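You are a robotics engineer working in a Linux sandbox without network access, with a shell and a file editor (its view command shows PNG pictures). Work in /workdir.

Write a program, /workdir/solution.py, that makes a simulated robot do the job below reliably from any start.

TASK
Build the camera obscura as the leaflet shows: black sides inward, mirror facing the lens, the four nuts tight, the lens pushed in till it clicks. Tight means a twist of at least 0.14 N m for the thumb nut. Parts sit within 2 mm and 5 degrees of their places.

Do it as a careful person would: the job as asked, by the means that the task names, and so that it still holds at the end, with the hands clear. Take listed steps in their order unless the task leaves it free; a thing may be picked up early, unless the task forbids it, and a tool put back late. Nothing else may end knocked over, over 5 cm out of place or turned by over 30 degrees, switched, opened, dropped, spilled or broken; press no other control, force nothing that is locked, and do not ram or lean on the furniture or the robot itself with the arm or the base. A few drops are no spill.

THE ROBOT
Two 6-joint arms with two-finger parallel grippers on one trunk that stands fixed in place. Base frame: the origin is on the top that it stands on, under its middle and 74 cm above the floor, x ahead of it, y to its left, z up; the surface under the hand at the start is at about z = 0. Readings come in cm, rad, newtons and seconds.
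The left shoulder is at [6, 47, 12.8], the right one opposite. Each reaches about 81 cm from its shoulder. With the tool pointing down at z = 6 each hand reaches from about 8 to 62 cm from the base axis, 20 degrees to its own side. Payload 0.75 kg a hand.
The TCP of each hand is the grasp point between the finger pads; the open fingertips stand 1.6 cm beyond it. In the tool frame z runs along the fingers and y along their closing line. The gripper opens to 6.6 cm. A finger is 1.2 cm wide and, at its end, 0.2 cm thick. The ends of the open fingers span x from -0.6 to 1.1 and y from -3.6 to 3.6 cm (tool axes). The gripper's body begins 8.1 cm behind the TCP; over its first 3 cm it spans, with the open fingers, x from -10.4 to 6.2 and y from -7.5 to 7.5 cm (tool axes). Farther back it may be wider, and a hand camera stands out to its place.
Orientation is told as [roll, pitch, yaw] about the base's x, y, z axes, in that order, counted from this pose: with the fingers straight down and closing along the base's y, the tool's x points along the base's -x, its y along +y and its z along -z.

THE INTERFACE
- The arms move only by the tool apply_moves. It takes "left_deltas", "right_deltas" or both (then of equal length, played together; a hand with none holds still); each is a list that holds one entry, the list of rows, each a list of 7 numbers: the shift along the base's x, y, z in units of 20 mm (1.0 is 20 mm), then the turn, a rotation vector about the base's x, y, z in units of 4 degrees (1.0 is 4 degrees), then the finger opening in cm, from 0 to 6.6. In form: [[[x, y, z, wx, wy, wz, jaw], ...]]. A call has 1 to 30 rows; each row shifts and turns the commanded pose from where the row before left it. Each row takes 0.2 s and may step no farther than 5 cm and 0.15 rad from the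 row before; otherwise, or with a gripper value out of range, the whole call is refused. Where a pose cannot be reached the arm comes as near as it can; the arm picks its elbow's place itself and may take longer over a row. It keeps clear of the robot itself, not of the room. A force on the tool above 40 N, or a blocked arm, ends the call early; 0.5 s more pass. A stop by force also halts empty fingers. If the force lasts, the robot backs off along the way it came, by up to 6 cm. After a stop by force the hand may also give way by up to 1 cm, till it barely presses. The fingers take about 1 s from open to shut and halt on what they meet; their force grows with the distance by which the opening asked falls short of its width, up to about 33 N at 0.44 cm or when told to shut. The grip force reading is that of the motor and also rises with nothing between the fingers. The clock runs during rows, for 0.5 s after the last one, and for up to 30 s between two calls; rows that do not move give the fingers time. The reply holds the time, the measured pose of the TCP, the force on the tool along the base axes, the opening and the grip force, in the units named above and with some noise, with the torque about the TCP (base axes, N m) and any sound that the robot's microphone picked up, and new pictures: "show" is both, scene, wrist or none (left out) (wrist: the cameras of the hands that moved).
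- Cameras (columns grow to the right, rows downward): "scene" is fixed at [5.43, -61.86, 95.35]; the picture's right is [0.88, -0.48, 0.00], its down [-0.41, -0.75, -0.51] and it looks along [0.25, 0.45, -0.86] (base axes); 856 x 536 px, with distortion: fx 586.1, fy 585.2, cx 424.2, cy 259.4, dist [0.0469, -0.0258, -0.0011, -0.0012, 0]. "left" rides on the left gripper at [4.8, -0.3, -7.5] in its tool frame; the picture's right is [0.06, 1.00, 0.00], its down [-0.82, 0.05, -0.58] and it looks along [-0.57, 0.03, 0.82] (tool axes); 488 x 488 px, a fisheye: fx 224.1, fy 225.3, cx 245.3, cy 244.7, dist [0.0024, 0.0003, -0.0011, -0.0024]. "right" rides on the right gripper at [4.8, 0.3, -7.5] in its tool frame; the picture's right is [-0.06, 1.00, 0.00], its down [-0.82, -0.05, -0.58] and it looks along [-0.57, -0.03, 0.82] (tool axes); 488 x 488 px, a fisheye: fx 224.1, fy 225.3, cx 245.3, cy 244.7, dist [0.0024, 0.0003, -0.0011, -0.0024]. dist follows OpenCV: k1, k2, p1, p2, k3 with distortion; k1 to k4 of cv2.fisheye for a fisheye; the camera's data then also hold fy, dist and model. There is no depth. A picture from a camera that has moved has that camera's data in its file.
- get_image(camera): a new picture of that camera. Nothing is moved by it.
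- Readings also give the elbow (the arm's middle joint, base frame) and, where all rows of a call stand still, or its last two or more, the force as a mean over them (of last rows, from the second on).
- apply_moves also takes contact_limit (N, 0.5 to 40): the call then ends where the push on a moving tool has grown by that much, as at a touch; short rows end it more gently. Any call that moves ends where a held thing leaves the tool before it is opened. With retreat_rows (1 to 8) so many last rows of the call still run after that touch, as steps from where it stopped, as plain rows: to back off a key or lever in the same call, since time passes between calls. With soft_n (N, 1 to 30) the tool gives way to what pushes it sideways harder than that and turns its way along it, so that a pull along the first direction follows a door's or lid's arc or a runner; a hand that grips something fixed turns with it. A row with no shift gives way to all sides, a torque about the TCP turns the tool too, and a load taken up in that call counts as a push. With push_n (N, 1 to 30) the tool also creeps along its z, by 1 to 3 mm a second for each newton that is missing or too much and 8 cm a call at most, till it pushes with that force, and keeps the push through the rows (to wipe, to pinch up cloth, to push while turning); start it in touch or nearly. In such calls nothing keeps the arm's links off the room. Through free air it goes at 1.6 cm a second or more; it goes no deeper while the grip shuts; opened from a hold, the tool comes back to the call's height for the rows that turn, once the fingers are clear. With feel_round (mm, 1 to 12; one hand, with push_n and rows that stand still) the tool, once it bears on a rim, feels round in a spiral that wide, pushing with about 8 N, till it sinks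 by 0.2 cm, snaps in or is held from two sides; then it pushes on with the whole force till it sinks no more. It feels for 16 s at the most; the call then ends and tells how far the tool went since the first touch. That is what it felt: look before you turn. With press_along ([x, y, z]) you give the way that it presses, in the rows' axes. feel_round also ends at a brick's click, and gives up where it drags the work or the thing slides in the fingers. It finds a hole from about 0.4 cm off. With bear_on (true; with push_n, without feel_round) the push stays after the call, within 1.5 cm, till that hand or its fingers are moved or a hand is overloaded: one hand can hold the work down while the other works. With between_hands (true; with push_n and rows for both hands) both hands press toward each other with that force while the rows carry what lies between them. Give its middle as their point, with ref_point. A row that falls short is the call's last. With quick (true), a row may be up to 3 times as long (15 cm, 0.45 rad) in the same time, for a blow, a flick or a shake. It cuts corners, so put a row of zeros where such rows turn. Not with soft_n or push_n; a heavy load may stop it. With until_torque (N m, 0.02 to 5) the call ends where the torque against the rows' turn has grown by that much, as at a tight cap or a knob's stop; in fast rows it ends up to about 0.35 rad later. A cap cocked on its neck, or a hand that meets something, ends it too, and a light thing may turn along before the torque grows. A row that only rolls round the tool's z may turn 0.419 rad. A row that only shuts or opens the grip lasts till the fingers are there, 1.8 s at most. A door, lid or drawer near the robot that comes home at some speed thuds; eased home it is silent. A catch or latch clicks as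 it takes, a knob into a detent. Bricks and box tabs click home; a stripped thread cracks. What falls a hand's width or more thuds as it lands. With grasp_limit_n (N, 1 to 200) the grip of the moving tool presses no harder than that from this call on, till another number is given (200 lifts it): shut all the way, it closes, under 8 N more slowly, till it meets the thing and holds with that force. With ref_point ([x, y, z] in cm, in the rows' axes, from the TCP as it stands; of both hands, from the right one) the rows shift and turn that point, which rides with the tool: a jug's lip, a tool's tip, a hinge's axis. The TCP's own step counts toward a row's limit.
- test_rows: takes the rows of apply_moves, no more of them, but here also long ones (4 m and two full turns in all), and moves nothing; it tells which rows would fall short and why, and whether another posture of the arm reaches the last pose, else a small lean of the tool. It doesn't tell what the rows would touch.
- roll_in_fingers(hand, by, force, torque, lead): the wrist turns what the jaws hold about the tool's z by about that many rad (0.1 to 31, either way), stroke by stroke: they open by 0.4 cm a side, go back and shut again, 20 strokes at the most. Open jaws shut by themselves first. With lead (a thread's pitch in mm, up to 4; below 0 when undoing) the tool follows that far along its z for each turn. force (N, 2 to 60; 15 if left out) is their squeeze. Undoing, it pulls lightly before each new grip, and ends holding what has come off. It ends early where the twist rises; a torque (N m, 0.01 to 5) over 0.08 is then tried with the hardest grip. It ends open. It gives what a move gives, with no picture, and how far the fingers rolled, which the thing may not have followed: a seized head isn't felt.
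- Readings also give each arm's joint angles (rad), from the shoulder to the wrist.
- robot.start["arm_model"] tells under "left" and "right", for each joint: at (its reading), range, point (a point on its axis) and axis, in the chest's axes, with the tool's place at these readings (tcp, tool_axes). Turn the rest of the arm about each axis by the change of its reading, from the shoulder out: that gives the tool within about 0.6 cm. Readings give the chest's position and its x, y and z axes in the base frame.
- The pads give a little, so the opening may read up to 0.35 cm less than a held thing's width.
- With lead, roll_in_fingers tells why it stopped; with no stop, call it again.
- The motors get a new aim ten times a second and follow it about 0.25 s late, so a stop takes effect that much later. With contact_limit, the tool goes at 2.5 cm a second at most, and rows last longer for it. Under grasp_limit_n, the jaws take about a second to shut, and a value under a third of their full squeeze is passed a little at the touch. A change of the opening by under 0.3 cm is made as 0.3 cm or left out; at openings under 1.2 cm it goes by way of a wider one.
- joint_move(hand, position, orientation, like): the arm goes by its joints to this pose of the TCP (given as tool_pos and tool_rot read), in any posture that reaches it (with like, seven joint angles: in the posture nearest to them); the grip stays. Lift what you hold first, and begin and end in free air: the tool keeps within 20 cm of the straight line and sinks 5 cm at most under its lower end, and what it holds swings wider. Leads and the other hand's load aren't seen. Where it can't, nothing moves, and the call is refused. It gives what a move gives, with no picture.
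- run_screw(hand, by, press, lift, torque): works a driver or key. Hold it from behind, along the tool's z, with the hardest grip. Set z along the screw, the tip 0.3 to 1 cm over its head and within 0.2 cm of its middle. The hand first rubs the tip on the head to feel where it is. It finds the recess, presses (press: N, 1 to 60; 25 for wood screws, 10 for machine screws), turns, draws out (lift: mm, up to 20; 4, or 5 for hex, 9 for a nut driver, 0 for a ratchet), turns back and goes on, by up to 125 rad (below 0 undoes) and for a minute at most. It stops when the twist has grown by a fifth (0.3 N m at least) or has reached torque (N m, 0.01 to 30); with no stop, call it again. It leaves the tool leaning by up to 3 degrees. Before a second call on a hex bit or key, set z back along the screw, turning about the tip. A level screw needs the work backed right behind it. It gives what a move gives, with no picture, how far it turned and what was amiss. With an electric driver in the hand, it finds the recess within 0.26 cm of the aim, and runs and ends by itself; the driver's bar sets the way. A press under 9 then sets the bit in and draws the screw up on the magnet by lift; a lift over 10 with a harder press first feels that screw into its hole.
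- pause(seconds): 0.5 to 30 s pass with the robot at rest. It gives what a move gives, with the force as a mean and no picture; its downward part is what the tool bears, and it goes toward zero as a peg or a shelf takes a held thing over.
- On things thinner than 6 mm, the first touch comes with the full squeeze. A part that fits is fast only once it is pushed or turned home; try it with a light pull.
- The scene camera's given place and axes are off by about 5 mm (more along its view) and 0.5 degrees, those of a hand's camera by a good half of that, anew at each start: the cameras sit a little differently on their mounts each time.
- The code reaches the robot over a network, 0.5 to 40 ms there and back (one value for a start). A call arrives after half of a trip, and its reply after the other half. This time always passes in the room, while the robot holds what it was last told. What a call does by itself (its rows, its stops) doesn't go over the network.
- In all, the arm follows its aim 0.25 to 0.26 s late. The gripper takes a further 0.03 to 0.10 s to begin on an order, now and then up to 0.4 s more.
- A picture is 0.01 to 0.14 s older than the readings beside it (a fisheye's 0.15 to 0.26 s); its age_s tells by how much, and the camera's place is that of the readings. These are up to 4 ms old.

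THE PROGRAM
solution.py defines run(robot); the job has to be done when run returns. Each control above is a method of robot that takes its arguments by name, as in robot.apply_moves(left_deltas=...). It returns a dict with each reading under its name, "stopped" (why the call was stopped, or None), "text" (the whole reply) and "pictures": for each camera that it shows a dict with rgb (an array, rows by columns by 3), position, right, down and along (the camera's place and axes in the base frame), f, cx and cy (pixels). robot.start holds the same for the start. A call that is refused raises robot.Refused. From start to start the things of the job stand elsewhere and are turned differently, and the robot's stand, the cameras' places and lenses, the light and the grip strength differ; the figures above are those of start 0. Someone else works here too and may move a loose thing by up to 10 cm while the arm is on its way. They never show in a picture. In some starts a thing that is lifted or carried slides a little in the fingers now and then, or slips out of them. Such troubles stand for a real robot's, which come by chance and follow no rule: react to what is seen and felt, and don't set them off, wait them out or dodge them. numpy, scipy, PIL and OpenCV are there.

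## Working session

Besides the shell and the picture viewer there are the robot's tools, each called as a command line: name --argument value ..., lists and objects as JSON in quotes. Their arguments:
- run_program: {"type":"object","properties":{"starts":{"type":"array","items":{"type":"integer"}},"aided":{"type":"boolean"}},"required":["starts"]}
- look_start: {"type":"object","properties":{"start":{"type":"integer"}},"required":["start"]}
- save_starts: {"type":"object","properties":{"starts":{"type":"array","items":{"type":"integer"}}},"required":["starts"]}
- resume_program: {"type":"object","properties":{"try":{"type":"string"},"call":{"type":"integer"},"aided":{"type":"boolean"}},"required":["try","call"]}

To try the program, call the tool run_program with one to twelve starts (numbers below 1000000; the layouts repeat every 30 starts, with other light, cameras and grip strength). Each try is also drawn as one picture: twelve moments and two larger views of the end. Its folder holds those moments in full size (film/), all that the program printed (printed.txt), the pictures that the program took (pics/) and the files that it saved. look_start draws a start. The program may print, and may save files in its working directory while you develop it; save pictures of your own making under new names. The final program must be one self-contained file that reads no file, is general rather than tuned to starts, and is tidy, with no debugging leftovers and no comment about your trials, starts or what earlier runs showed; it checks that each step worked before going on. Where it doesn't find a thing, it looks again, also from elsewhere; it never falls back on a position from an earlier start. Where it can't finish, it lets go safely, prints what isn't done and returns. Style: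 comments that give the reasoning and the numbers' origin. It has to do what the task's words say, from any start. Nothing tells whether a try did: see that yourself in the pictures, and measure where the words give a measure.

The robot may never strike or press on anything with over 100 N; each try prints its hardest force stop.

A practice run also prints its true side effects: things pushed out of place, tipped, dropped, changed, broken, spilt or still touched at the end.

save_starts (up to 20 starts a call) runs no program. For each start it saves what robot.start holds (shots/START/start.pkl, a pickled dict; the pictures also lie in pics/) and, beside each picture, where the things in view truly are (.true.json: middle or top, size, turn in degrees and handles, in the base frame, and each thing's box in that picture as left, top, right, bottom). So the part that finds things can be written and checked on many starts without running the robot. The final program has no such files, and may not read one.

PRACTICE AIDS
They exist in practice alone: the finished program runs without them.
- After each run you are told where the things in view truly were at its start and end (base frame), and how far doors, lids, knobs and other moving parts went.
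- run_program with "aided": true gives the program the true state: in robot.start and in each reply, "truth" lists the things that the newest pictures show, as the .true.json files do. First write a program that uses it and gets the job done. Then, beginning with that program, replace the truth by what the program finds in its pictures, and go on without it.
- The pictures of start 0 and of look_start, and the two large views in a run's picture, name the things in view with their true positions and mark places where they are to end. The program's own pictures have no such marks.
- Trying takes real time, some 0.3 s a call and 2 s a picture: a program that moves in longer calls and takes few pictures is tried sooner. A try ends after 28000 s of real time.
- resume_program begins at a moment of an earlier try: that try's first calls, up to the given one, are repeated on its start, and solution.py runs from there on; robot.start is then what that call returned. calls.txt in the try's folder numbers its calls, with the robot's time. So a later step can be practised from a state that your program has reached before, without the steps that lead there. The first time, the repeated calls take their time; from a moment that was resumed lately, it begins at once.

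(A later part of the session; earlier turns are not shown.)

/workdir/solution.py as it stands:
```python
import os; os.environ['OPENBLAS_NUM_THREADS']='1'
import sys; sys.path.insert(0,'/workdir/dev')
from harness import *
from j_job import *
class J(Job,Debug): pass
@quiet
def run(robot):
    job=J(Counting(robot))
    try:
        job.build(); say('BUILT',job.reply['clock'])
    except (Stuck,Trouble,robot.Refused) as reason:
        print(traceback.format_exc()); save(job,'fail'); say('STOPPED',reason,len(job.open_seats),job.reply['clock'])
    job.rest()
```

View /workdir/a.png

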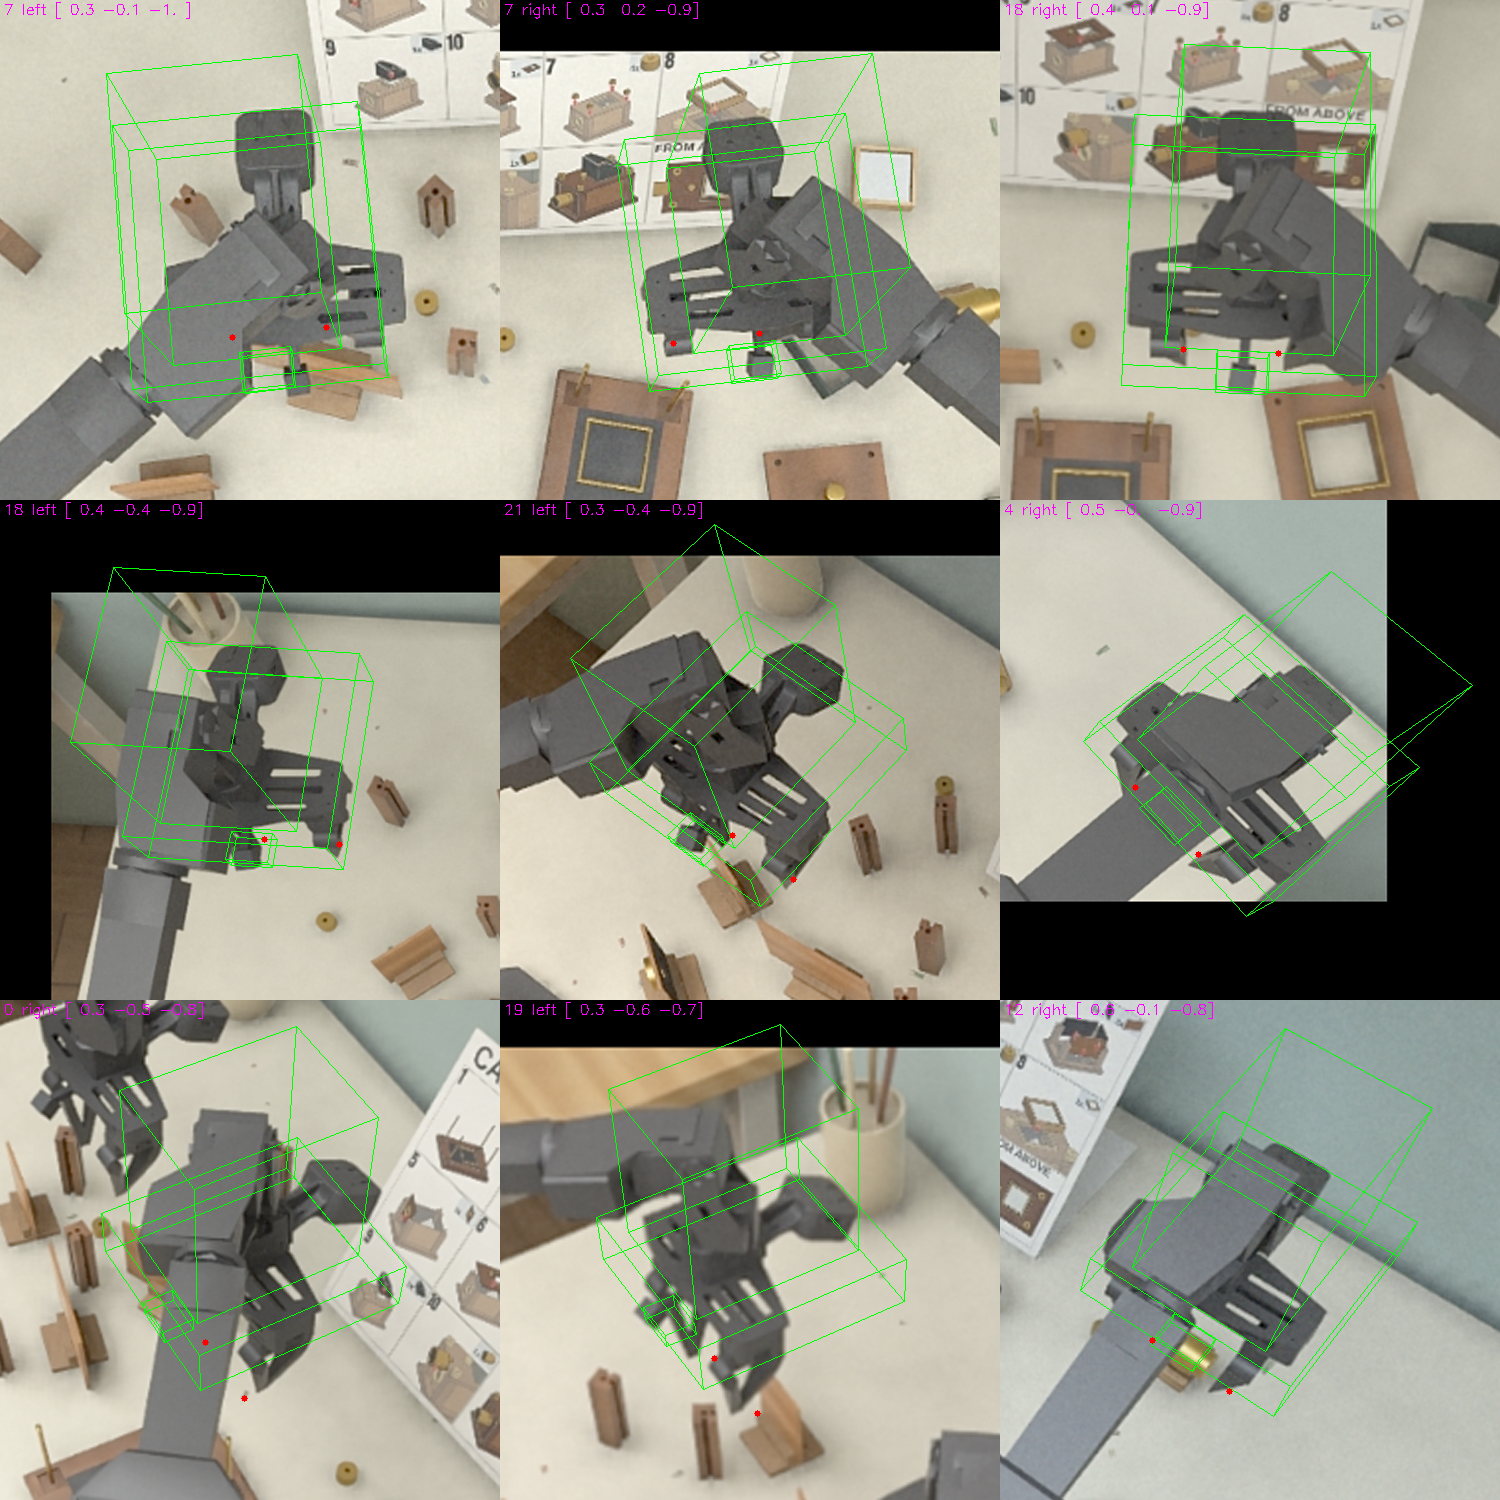

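```bash
cd /workdir; grep -h "^lens [lr]\|^lens b" runs/062_*/log.txt | grep " p[0-9]\|False" | cut -c1-250; grep -n -A60 "take lens right" runs/062_start45/log.txt | grep -v "bare\|build" | cut -c1-150 | tail -48; sed -n 508,517p runs/062_start39/log.txt | cut -c1-170; grep -A32 "take mirror" runs/062_start48/log.txt | grep "hover\|gate\|load\|mirr "
```

```text
lens l 35 False  7.64 7.13 7.04 6.93 6.94 7.11 h 7.11 #397
lens r 65 True  0.65 seen 0.73 p6 0.17 -12 p10 0.01 -23 h 0.04 #1010
lens r 14 False  0.98 0.71 h 0.71 #948
lens r 33 False  1.23 1.22 1.23 h 1.23 #965
lens r 32 False  1.16 1.16 1.14 h 1.14 #976
lens r 35 True  1.16 0.81 seen 0.95 p6 0.47 -4 p10 0.44 -18 p14 0.40 -24 p18 0.38 -20 p22 0.37 -23 p26 -0.22 -23 h -0.14 #1001
lens l 41 False  0.74 seen 0.63 p6 0.52 -8 p10 0.51 -13 p14 0.49 -16 p18 0.47 -22 p22 0.42 -22 p26 0.33 -28 p30 0.24 -29 p34 -0.02 -31 h -0.01 #1076
lens l 45 True  0.83 seen 0.85 p6 0.43 -2 p10 0.07 -12 p14 0.05 -19 p18 0.04 -22 p22 -0.50 -20 h -0.45 #1100
lens r 52 True  1.04 0.82 seen 0.79 p6 0.10 -8 p10 0.04 -20 p14 0.01 -22 p18 -0.10 -21 h -0.09 #913
lens r 48 True  0.74 seen 0.81 p6 0.74 -9 p10 0.60 -8 p14 0.36 -10 p18 -0.00 -15 p22 -0.17 -27 h -0.04 #911
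lens r 51 True  0.75 seen 0.76 p6 0.13 -4 p10 0.02 -12 p14 0.01 -16 p18 -0.04 -19 p22 -0.21 -21 h -0.01 #965
654:  take lens right cost 7.1 lean 15 
655-   928 lens 0.74 mm [-0.2 -0.  -0.3] deg [ 0.  -0.   0.1]
657-   930 lens 0.74 mm [-0.1 -0.2  0.5] deg [ 0. -0.  0.]
659-   934 lens 0.66 mm [ 1.6 -0.4  0.6] deg [ 0.  -0.  -0.1]
661-   934 at grasp off mm [0.7 0.2 0.3] deg [ 0.1 -0.6  0.2] Fz -1.4 gap 5.39
662-   935 shut off mm [0.9 0.  0.3] deg [ 0.  -0.6  0.1] Fz -0.1 gap 3.6
665-   940 load 0.24 mm [-0.7  0.3  2.3] deg [0. 0. 0.]
668-   944 load 0.00 mm [0. 0. 0.] deg [0. 0. 0.]
669-   945    hover h 1.53 [ 0.  -0.4  1.3  0.3 -0.  -0. ]  Fz -0.3 gap 3.6
670-   946    hover h 1.47 [0.  0.1 0.5 0.3 0.1 0.1]  Fz 2.7 gap 3.6
671-   947   gate 1.2 feel h 0.98 off mm [ 0.  -2.7  3.9] deg [-0.   0.5 -0.2] Fz 2.0 gap 3.6
672-   948   gate 1.2 feel h 0.71 off mm [ 0.  -2.1  9.3] deg [ 1.2  1.1 -0.4] Fz -8.2 gap 3.6
673-lens r 14 False  0.98 0.71 h 0.71 #948
676-   950 load 0.79 mm [-1.1  0.5 -1.3] deg [ 4.8 11.   0. ]
679-   953 load 0.64 mm [ 0.8 -0.3 -4.7] deg [ 2.3  5.5 -0. ]
681-   955 load 0.00 mm [ 0. -0.  0.] deg [ 0.  0. -0.]
682-   956    hover h 1.42 [ 0.   1.7  1.9  0.3 -0.1  0.1]  Fz -1.7 gap 3.6
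683-   957    hover h 1.53 [ 0.   0.2  0.4  0.2 -0.1  0. ]  Fz 0.2 gap 3.6
684-   958   gate 1.2 feel h 1.23 off mm [ 0.  -0.1  5.9] deg [0.4 0.3 0.6] Fz -1.6 gap 3.6
685-   959    hover h 1.60 [ 0.  -1.2 -1.2 -0.2 -0.1  0.1]  Fz -0.9 gap 3.6
686-   960    hover h 1.63 [0.  2.3 1.7 0.3 0.2 0.2]  Fz -2.8 gap 3.6
687-   961    hover h 1.55 [ 0.   0.2 -0.2 -0.1  0.   0.1]  Fz -2.2 gap 3.6
688-   962   gate 1.2 feel h 1.22 off mm [ 0.  -0.7  6.7] deg [-0.   0.6  0.3] Fz -0.2 gap 3.6
689-   963    hover h 1.48 [ 0.  -2.3 -1.6 -0.3  0.  -0.3]  Fz 0.1 gap 3.6
690-   964    hover h 1.65 [ 0.   0.2 -1.1 -0.1 -0.1 -0.1]  Fz -1.5 gap 3.6
691-   965   gate 1.2 feel h 1.23 off mm [ 0.   1.8 13.3] deg [0.5 0.4 0.1] Fz -3.5 gap 3.6
692-lens r 33 False  1.23 1.22 1.23 h 1.23 #965
694-   967 load 0.11 mm [ 0.7 -0.3 -0.7] deg [ 0.  0. -0.]
696-   970 load 0.00 mm [ 0. -0.  0.] deg [0. 0. 0.]
697-   971    hover h 1.52 [0.  0.1 1.1 0.3 0.1 0.1]  Fz -1.4 gap 3.6
698-   972   gate 1.2 feel h 1.16 off mm [0.  0.1 6.4] deg [0.8 0.7 0.2] Fz -5.7 gap 3.6
699-   973    hover h 1.55 [ 0.   0.3 -0.9  0.   0.1  0.1]  Fz -1.3 gap 3.6
700-   974   gate 1.2 feel h 1.16 off mm [0.  1.2 6.2] deg [0.5 0.6 0.4] Fz -3.8 gap 3.6
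701-   975    hover h 1.59 [ 0.  -0.   0.1 -0.  -0.  -0.1]  Fz -1.4 gap 3.6
702-   976   gate 1.2 feel h 1.14 off mm [ 0.  -0.4  6.7] deg [0.3 0.5 0.2] Fz -0.7 gap 3.6
703-lens r 32 False  1.16 1.16 1.14 h 1.14 #976
705-   978 load 0.00 mm [0. 0. 0.] deg [-0. -0. -0.]
707-   980 load 0.00 mm [ 0. -0.  0.] deg [ 0.  0. -0.]
708-   981    hover h 1.57 [ 0.   0.2  1.1  0.1 -0.   0. ]  Fz -1.6 gap 3.6
709-   982   gate 1.2 feel h 1.16 off mm [ 0.  -0.3  5. ] deg [0.5 0.5 0.1] Fz 0.6 gap 3.6
710-   983    hover h 1.47 [ 0.  -0.4 -0.7 -0.1 -0.   0.1]  Fz -1.4 gap 3.6
711-   984   gate 1.2 feel h 0.81 off mm [0.  1.  5.2] deg [0.3 0.3 0.1] Fz -3.6 gap 3.6
713-   985 load 0.76 mm [-0.7  0.3 -4.3] deg [ 4.6 11.1 -0. ]
714-   991 hold off mm [ 0.7 -1.8  5. ] deg [-0.8 -0.2  0.3] Fz 28.8 gap 0.0
   roll 2.85 q5 2.823 h 0.36 off [-1.72  4.34] T [-0.18, 0.19, -0.01] gap 2.02 grip 6.6 z (11.1, 2.0, 0) clock 1403.5 
   roll -2.85 q5 -2.824 h 0.97 off [ 7.48 -1.13] T [-0.32, 0.03, -0.32] gap 3.10 grip 0.0 z (11.2, -144.0, 6) clock 1408.0 
   720 nut 0.16 0.15 mm [ 0.8 -0.3 -0. ] deg [-0.  0. -0.]
   720 nut 0.16 mm [ 1.4 -0.8  0. ] deg [-0.  0. -0.]
   722 build 0.30 0.71 mm [-9.6 12.7  0. ] deg [ 0.   0.  -8.7]
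   722 nut 0.63 mm [ 0.8 -0.6  0. ] deg [-0.  0. -0.]
   stop: stopped in row 1 (right hand): the force on the tool passed its limit at 42 N (the readings are from after the stop); the commanded pose is now the measured one 
   nut in tool [-0.13  0.16  2.2 ] tips 1.02
   roll 2.85 q5 -0.221 h 2.06 off [-2.6  -2.83] T [-0.03, -0.04, 0.0] gap 0.00 grip 0.0 z (11.1, 72.0, 0) clock 1419.8 stopped in row 7 (right hand): the held thing left 
   roll -2.85 q5 -2.857 h 2.31 off [-0.71 -1.53] T [0.2, 0.02, -0.02] gap 3.20 grip 0.1 z (11.1, 72.0, 0) clock 1422.9 
    70 load 0.08 mm [-0.   0.   0.8] deg [-0.  0.  0.]
    72 load 0.00 mm [0. 0. 0.] deg [0. 0. 0.]
    73    hover h 0.89 [ 0.2 -0.5 -0.  -0.3  0.  -0. ]  Fz 2.3 gap 5.31
    74   gate 0.4 feel h 0.13 off mm [ 1.1 -1.2 -0. ] deg [-0.4  0.1  0.1] Fz 2.2 gap 5.31
    75   gate 0.4 feel h 0.09 off mm [ 0.4 -0.8 -0. ] deg [-0.1  0.1  0.4] Fz 7.2 gap 5.31
    76 load 0.41 mm [-1.7  0.3  1.6] deg [0.8 4.4 0. ]
mirr r 0 False  0.13 0.09 seen 0.27 h 0.27 #76
    78 load 0.00 mm [ 0. -0.  0.] deg [-0. -0. -0.]
    81 load 0.00 mm [-0.  0.  0.] deg [ 0.  0. -0.]
    82    hover h 0.70 [-0.3  1.3 -0.   0.   0.1  0.2]  Fz 3.5 gap 5.31
    83    hover h 0.62 [-0.   1.1 -0.   0.1 -0.  -0.3]  Fz -2.8 gap 5.31
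    84   gate 0.4 feel h 0.30 off mm [-1.  -2.3 -0. ] deg [-0.6  0.2 -0.1] Fz 1.3 gap 5.31
    85   gate 0.4 feel h 0.10 off mm [-0.9 -1.4 -0. ] deg [-0.2  0.2 -0. ] Fz 4.7 gap 5.31
    86    hover h 0.48 [-0.4 -2.5 -0.  -0.3  0.2 -0. ]  Fz -6.6 gap 5.31
    87    hover h 0.74 [ 0.7  1.9 -0.   0.6  0.   0.1]  Fz 0.4 gap 5.31
    88    hover h 0.72 [-0.4 -0.1 -0.   0.1 -0.1  0.2]  Fz -1.3 gap 5.31
    89   gate 0.4 feel h 0.10 off mm [-1.9 -3.5 -0. ] deg [-0.9 -0.3  0.6] Fz 7.7 gap 5.31
    90   gate 0.4 feel h 0.00 off mm [-0.6 -3.6 -0. ] deg [-0.7 -0.7  0.9] Fz 4.2 gap 5.32
    91    hover h 0.41 [-1.8 -1.2 -0.  -0.7 -0.2  0.3]  Fz -5.6 gap 5.32
```

```bash
cd /workdir; wc -l src/*.py; cat dev/ed.py; cat dev/build.py
```

```text
    82 src/a_geo.py
   113 src/b_arm.py
   243 src/c_shapes.py
   223 src/d_vision.py
   267 src/e_find.py
   284 src/f_rig.py
    91 src/g_survey.py
   270 src/h_plan.py
   567 src/i_hand.py
   330 src/j_job.py
  2470 total
"""safe replace: from ed import rep; rep('src/x.py', old, new)"""
def rep(path, old, new, count=1):
    path=path if path.startswith('/') else '/workdir/'+path
    s=open(path).read()
    assert old and s.count(old)==count, (s.count(old), old[:80])
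    open(path,'w').write(s.replace(old,new))
def between(path, first, last, new):
    """replaces from the (unique) text first up to, not including, the next text last"""
    path=path if path.startswith('/') else '/workdir/'+path
    s=open(path).read()
    assert first and s.count(first)==1, (s.count(first), first)
    a=s.index(first); b=s.index(last,a+1) if last else len(s)
    open(path,'w').write(s[:a]+new+s[b:])
"""src/*.py -> solution.py (self-contained)"""
import glob,re,sys
head=open('/workdir/src/header.txt').read()
parts=[]
for f in sorted(glob.glob('/workdir/src/[a-z]_*.py')):
    lines=[l for l in open(f).read().split('\n') if not re.match(r'from [a-z]_\w+ import \*',l) and not l.rstrip().endswith('# dev')]
    parts.append('\n'.join(lines).strip('\n'))
text=head+'\n\n\n'.join(parts)+'\n'
text=re.sub(r'\n{4,}','\n\n\n',text)
open(sys.argv[1] if len(sys.argv)>1 else '/workdir/solution.py','w').write(text)
compile(text,'solution','exec')
print(len(text.split('\n')),'lines; suspicious:',[l.strip()[:90] for l in text.split('\n') if re.search(r'self\.(rig\.)?(say|keep|tell|show|record|check|truth|log|told|tried)\b|\bdev\b|\.log\b(?!\()',l)])
```

```bash
cd /workdir; cat src/a_geo.py src/c_shapes.py
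```

```text
import collections
import copy
import functools
import itertools

import cv2
import numpy as np
from scipy.sparse import csr_matrix
from scipy.sparse.csgraph import dijkstra
from scipy.spatial.transform import Rotation

# ---------------------------------------------------------------- frames (cm, rad)

EYE = np.eye(4)
DEG = np.pi / 180


def frame(place=(0, 0, 0), axes=EYE[:3, :3]):
    T = EYE.copy()
    T[:3, :3], T[:3, 3] = axes, place
    return T


def turn(vector):
    return cv2.Rodrigues(np.array(vector, float))[0]


def twist(six):
    """A shift and a rotation vector as a frame."""
    return frame(six[:3], turn(six[3:]))


def untwist(T):
    return np.r_[T[:3, 3], Rotation.from_matrix(T[:3, :3]).as_rotvec()]


def shift(x=0., y=0., z=0.):
    return frame((x, y, z))


def about(axis, angle):
    c, s, T = np.cos(angle), np.sin(angle), EYE.copy()
    i, j = (axis + 1) % 3, (axis + 2) % 3
    T[i, i], T[i, j], T[j, i], T[j, j] = c, -s, s, c
    return T


def flat(x, y, yaw, z=0.):
    return shift(x, y, z) @ about(2, yaw)


def yaw_of(T):
    return np.arctan2(T[1, 0], T[0, 0])


def inv(T):
    return frame(-T[:3, 3] @ T[:3, :3], T[:3, :3].T)


def at(T, points):
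    return np.asarray(points, float) @ T[:3, :3].T + T[:3, 3]


def norm(v):
    return np.sqrt(np.square(v).sum(-1))


def unit(v):
    return v / (norm(v)[..., None] + 1e-12)


def wrap(angle):
    return (angle + np.pi) % (2 * np.pi) - np.pi


def offset(A, B):
    """The shift and the turn, along the base's axes, that lead from frame A to frame B."""
    return np.r_[B[:3, 3] - A[:3, 3], untwist(B @ inv(A))[3:]]


def moved(T, six):
    return frame(T[:3, 3] + six[:3], turn(six[3:]) @ T[:3, :3])
from b_arm import *

# ---------------------------------------------------------------- shapes

TABLE, WOOD, BRASS, BLACK, PALE, HOLE, ANY = range(7)
# Each stuff's usual colour as a share of the table's; ANY (the mirror, glass) may show anything.
TINT = np.array([[1, 1, 1], [.62, .42, .36], [.75, .6, .25], [.2, .21, .25], [.95, 1, 1.15], [.15, .1, .08], [0, 0, 0]])
# A solid is drawn out along one axis; its outline is given in the two that follow (y, z for x).
ALONG = {"x": np.eye(3)[:, [1, 2, 0]], "y": np.eye(3)[:, [2, 0, 1]], "z": np.eye(3)}


def following(points):
    return np.roll(points, -1, 0)


class Prism:
    """A convex outline drawn out from low to high; face is (direction, stuff) for one odd face."""

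    def __init__(self, outline, low, high, stuff, axis="z", face=None, top=None):
        axes, count = ALONG[axis], len(outline)
        below = np.c_[outline, np.full(count, low)] @ axes.T
        above = np.c_[top or outline, np.full(count, high)] @ axes.T
        sides = unit(np.cross(following(below) - below, above - below))
        sides *= np.sign(sides[0] @ (below[0] - below.mean(0)))
        self.normals = np.vstack([sides, -axes[:, 2], axes[:, 2]])
        self.levels = np.r_[(sides * below).sum(1), -low, high]
        self.stuff = np.full(count + 2, stuff)
        if face:
            self.stuff[np.argmax(self.normals @ face[0])] = face[1]
        self.lines = np.stack([np.vstack([below, above, below]), np.vstack([following(below), following(above), above])], 1)

    def hit(self, eye, rays):
        slope = self.normals @ rays.T
        reach = (self.levels - self.normals @ eye)[:, None] / np.where(np.abs(slope) < 1e-9, 1e-9, slope)
        enter = np.where(slope < 0, reach, -np.inf)
        face, near = enter.argmax(0), enter.max(0)
        met = (near > 0) & (near < np.where(slope < 0, np.inf, reach).min(0))
        return np.where(met, near, np.inf), self.normals[face], self.stuff[face]

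    def distance(self, points):
        return (self.normals @ points.T - self.levels[:, None]).max(0)

    def outline(self, eye):
        return self.lines


class Rod:
    """A cylinder."""

    def __init__(self, middle, radius, low, high, stuff, axis="z"):
        self.axes, self.middle, self.stuff = ALONG[axis], np.array([*middle, 0.]), stuff
        self.radius, self.low, self.high = radius, low, high
        angles = np.arange(24) * np.pi / 12
        rings = [self.point(angles, level) for level in (low, high)]
        self.lines = np.stack([np.vstack(rings), np.vstack([following(ring) for ring in rings])], 1)

    def point(self, angles, level):
        local = np.c_[self.radius * np.cos(angles), self.radius * np.sin(angles), np.full(len(angles), level)]
        return (local + self.middle) @ self.axes.T

    def hit(self, eye, rays):
        eye, rays = eye @ self.axes - self.middle, rays @ self.axes
        a, b = np.square(rays[:, :2]).sum(1) + 1e-12, rays[:, :2] @ eye[:2]
        square = b * b - a * (eye[:2] @ eye[:2] - self.radius ** 2)
        root = np.sqrt(np.maximum(square, 0))
        ends = np.array([[self.low - eye[2]], [self.high - eye[2]]]) / np.where(np.abs(rays[:, 2]) < 1e-9, 1e-9, rays[:, 2])
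        side, near = (-b - root) / a, np.maximum((-b - root) / a, ends.min(0))
        met = (square > 0) & (near > 0) & (near < np.minimum((root - b) / a, ends.max(0)))
        normals = np.where((side >= near)[:, None], (eye + near[:, None] * rays) * [1, 1, 0] / self.radius,
                           -np.sign(rays) * [0, 0, 1])
        return np.where(met, near, np.inf), normals @ self.axes.T, np.full(len(rays), self.stuff)

    def distance(self, points):
        points = points @ self.axes - self.middle
        return np.maximum(norm(points[:, :2]) - self.radius, np.maximum(self.low - points[:, 2], points[:, 2] - self.high))

    def outline(self, eye):
        x, y, _ = eye @ self.axes - self.middle
        if np.hypot(x, y) < 1.2 * self.radius:
            return self.lines
        grazing = np.arctan2(y, x) + np.array([1, -1]) * np.arccos(self.radius / np.hypot(x, y))
        return np.vstack([self.lines, np.stack([self.point(grazing, self.low), self.point(grazing, self.high)], 1)])


def spread(lines, lengths, step):
    """Points along these lines, one for each step of the given lengths, and the lines' directions there."""
    ends = np.cumsum(lengths)
    places = np.arange(step / 2, ends[-1], step)
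    which = np.searchsorted(ends, places)
    way = lines[which, 1] - lines[which, 0]
    return lines[which, 1] - way * ((ends[which] - places) / lengths[which])[:, None], unit(way)


class Shape:
    def __init__(self, *solids):
        self.solids = solids
        lines = np.vstack([solid.lines for solid in solids])
        self.low, self.high = lines.min((0, 1)), lines.max((0, 1))
        self.middle = (self.low + self.high) / 2
        self.radius = norm(lines - self.middle).max()
        self.skin = spread(lines, norm(lines[:, 1] - lines[:, 0]), max(.4, self.radius / 20))[0]

    def distance(self, points):
        """At most the points' distance from the shape; below zero inside it."""
        return np.min([solid.distance(points) for solid in self.solids], 0)


class Thing:
    pivot = EYE

    def __init__(self, shape, T, name=""):
        self.shape, self.T, self.name = shape, T, name

    @property
    def middle(self):
        return self.T[:3, :3] @ self.shape.middle + self.T[:3, 3]

    @property
    def members(self):
        return [self]

    def put(self, T):
        self.T = T


class Group:
    """Things that move as one, in the frame of the first."""
    pivot = EYE

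    def __init__(self, *members):
        self.members = list(members)

    @property
    def T(self):
        return self.members[0].T

    def put(self, T):
        change = twist(untwist(T @ inv(self.T)))
        for member in self.members:
            member.T = change @ member.T


def corners(x, y):
    x, y = [(-a, a) if np.isscalar(a) else a for a in (x, y)]
    return [(x[0], y[0]), (x[1], y[0]), (x[1], y[1]), (x[0], y[1])]


def box(x, y, z, stuff, **more):
    """x and y are spans, or half widths about zero."""
    return Prism(corners(x, y), *z, stuff, **more)


def fence(x, inner, outer, z, stuff):
    """Four walls round a square whose middle is at this x."""
    return [box((x - outer, x + outer), y, z, stuff) for y in ((-outer, -inner), (inner, outer))] + \
           [box((x + a, x + b), inner, z, stuff) for a, b in ((-outer, -inner), (inner, outer))]


def panel(half):
    return box(half, .2, (0, PANEL_HEIGHT), WOOD, face=((0, 1, 0), BLACK))


# The kit's parts, measured in close pictures. Each has z = 0 at its underside. The base's -x is the lens end.
RODS = [(7.2, 4.3), (7.2, -4.3), (-7.2, -4.3), (-7.2, 4.3)]
FLOOR, POCKET, ROD_TOP, PANEL_HEIGHT, BORE, WINDOW, KNOB = 1.8, 1.4, 11., 7.6, 3.8, 2., -3.65
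BASE = Shape(box(9.5, 6.4, (0, POCKET), WOOD), box(9.25, 6.15, (POCKET, FLOOR), WOOD), box(6, 4, (FLOOR, FLOOR + .01), BLACK),
             *fence(WINDOW, 2.77, 3.07, (FLOOR, 2.2), BRASS), *[Rod(place, .2, FLOOR, ROD_TOP, BRASS) for place in RODS])
MIRROR = Shape(Prism([(0, -2.7), (0, 2.7), (6.2, 2.7), (.9, -2.7)], -2.7, 2.7, BLACK, "y"),
               Prism([(1, -2.56), (6.02, 2.56), (6.08, 2.56), (1.06, -2.56)], -2.5, 2.5, ANY, "y"))
POST = Shape(*[box(x, y, (0, 8), WOOD) for x, y in (  # grooved on its +x and +y faces
    ((-1.1, .6), (-1.1, .6)), ((.6, 1.1), (-1.1, -.25)), ((-1.1, -.25), (.6, 1.1)), ((.6, 1.1), (.25, 1.1)), ((.25, .6), (.6, 1.1)))],
    Rod((0, 0), .3, -.005, 8.005, HOLE))
SIDE, END = Shape(panel(6.55)), Shape(panel(3.65))
BOARD = Shape(panel(3.65), Rod((BORE, 0), 1.8, -1.2, -.2, BRASS, "y"), Rod((BORE, 0), 1.53, -1.205, .205, ANY, "y"))
PLATE = Shape(*[box(x, y, (0, .8), WOOD) for x, y in (
    ((-8.3, -.6), 5.4), ((4.6, 8.3), 5.4), ((-.6, 4.6), (2.6, 5.4)), ((-.6, 4.6), (-5.4, -2.6)))],
    *fence(WINDOW, 2.98, 3.23, (.8, 1.32), BRASS), Rod((KNOB, 0), .88, 1.4, 2.75, BRASS),
    *[Rod(place, .3, .75, .805, HOLE) for place in RODS])
NUT = Shape(Rod((0, 0), 1, 0, 1.2, BRASS), Rod((0, 0), .23, 1.1, 1.205, HOLE))
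SCREEN = Shape(*fence(0, 2.5, 2.9, (0, 1.4), WOOD), box(2.5, 2.5, (0, .8), PALE))
HOOD = Shape(box((-3.6, -3.33), 3.6, (0, 5.5), BLACK), box((3.33, 3.6), 3.33, (0, 2.15), BLACK),
             *[Prism([(0, -3.33), (0, 3.6), (2, 3.6), (5.5, -1.3), (5.5, -3.33)], *y, BLACK, "y") for y in ((-3.6, -3.33), (3.33, 3.6))])
STAND = Shape(box(3, 3, (0, .75), WOOD), *[box(3, y, (.75, 1.8), WOOD) for y in ((.26, 1.16), (-1.16, -.26))])
# The lens alone has its origin on its axis, where the spigot begins.
LENS = Shape(Rod((0, 0), 1.85, -2.8, 0, BRASS, "x"), Rod((0, 0), 1.95, -3.5, -2.8, BRASS, "x"),
             Rod((0, 0), 1.45, 0, 1.18, BRASS, "x"), Rod((0, 0), 1.59, -3.505, -3.4, BLACK, "x"))
CRADLE = Shape(box((-3.8, .3), 2.8, (0, .6), WOOD), *[box((-3.8, .3), y, (.6, 1.62), WOOD) for y in ((2.04, 2.8), (-2.8, -2.04))])
# The leaflet is an A3 sheet on a wedge, with 1 cm to spare. It is told by its three rows of four brown drawings.
LEAFLET = Shape(Prism([(0, -1), (0, 15), (28, 15), (28, 13.5)], -22.2, 22.2, ANY, "y"))
DRAWN_AT = (3.1, 10.7, 18.6)
DRAWINGS = Shape(*[box((.52 * z - .3, .52 * z + .3), (y - 2, y + 2), (z - 1, z + 1), WOOD) for z in DRAWN_AT for y in (-15.3, -5, 5, 15.6)])

# The robot, as far as it hides things or could touch them.
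TIP = 1.7  # how far the fingers end beyond the TCP
RAIL = box((-4, 3), 8, (-11, -7.9), ANY)  # what the hand's own camera sees of the palm
RAIL_SHAPE = Shape(RAIL)
PALM = Shape(box((-10.4, 6.2), 7.5, (-12, -8.1), ANY), box((3.6, 6), 1.6, (-8.1, -7), ANY), box((-8, 5), 5, (-24, -12), ANY))
LINKS = Shape(box((-3.5, 4), 5.5, (-4, UPPER_ARM + 4), ANY)), Shape(box(4, 4.5, (-4, FOREARM + 3), ANY))
ARM_FOOT = Shape(Rod((0, 0), 11.3, 0, 2, ANY), Rod((0, 0), 7.5, 2, 16, ANY), box((-17, 0), 5, (0, 8), ANY))
MAST = Shape(Rod((0, 0), 4.9, 0, 4.5, ANY), Rod((0, 0), 4.2, 4.5, 6.5, ANY), Rod((0, 0), 3.1, 6.5, 12.5, ANY))
POLE = Shape(Prism(corners((-2, 1.5), 1.7), 10, 60, ANY, top=corners((-19, -15.5), 1.7)))  # leans back from the mast


def fingers(gap):
    """The two tapered blades, and the thicker roots behind them."""
    blades, roots = [], []
    for side in (1, -1):
        def section(x, y):
            return corners(x, side * (gap / 2 + np.array(y)))
        blades.append(Prism(section((-2.36, 1.94), (.585, 2.73)), -4.3, TIP, BLACK, top=section((-.23, .76), (0, .18))))
        roots.append(Prism(section((-2.5, 3.45), (.2, 2.9)), -8.2, -4.3, ANY, top=section((-2.5, 3.3), (.2, 2.8))))
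    return blades, roots


@functools.cache
def finger_shape(gap):
    return Shape(*sum(fingers(gap), []))


def hand_parts(tool, gap):
    return [Thing(finger_shape(round(gap, 1)), tool, "fingers"), Thing(PALM, tool, "palm")]


def arm_parts(arm, q):
    return [Thing(shape, shift(*arm.shoulder) @ T, "arm") for shape, T in zip(LINKS, links(q))]


def clearance(movers, obstacles, far=4.):
    """About the least distance between two sets of things, as far as it is under far."""
    middles = np.reshape([obstacle.middle for obstacle in obstacles], (-1, 3))
    for mover in movers:
        gaps = norm(middles - mover.middle) - [mover.shape.radius + obstacle.shape.radius for obstacle in obstacles]
        for obstacle, gap in zip(obstacles, gaps):
            for a, b in ((mover, obstacle), (obstacle, mover)) if gap < far else ():
                points = at(inv(a.T) @ b.T, b.shape.skin)
                near = points[((points > a.shape.low - far) & (points < a.shape.high + far)).all(1)]
                if len(near):
                    far = min(far, a.shape.distance(near).min())
    return far


def lowest(thing):
    return at(thing.T, thing.shape.skin)[:, 2].min()
```

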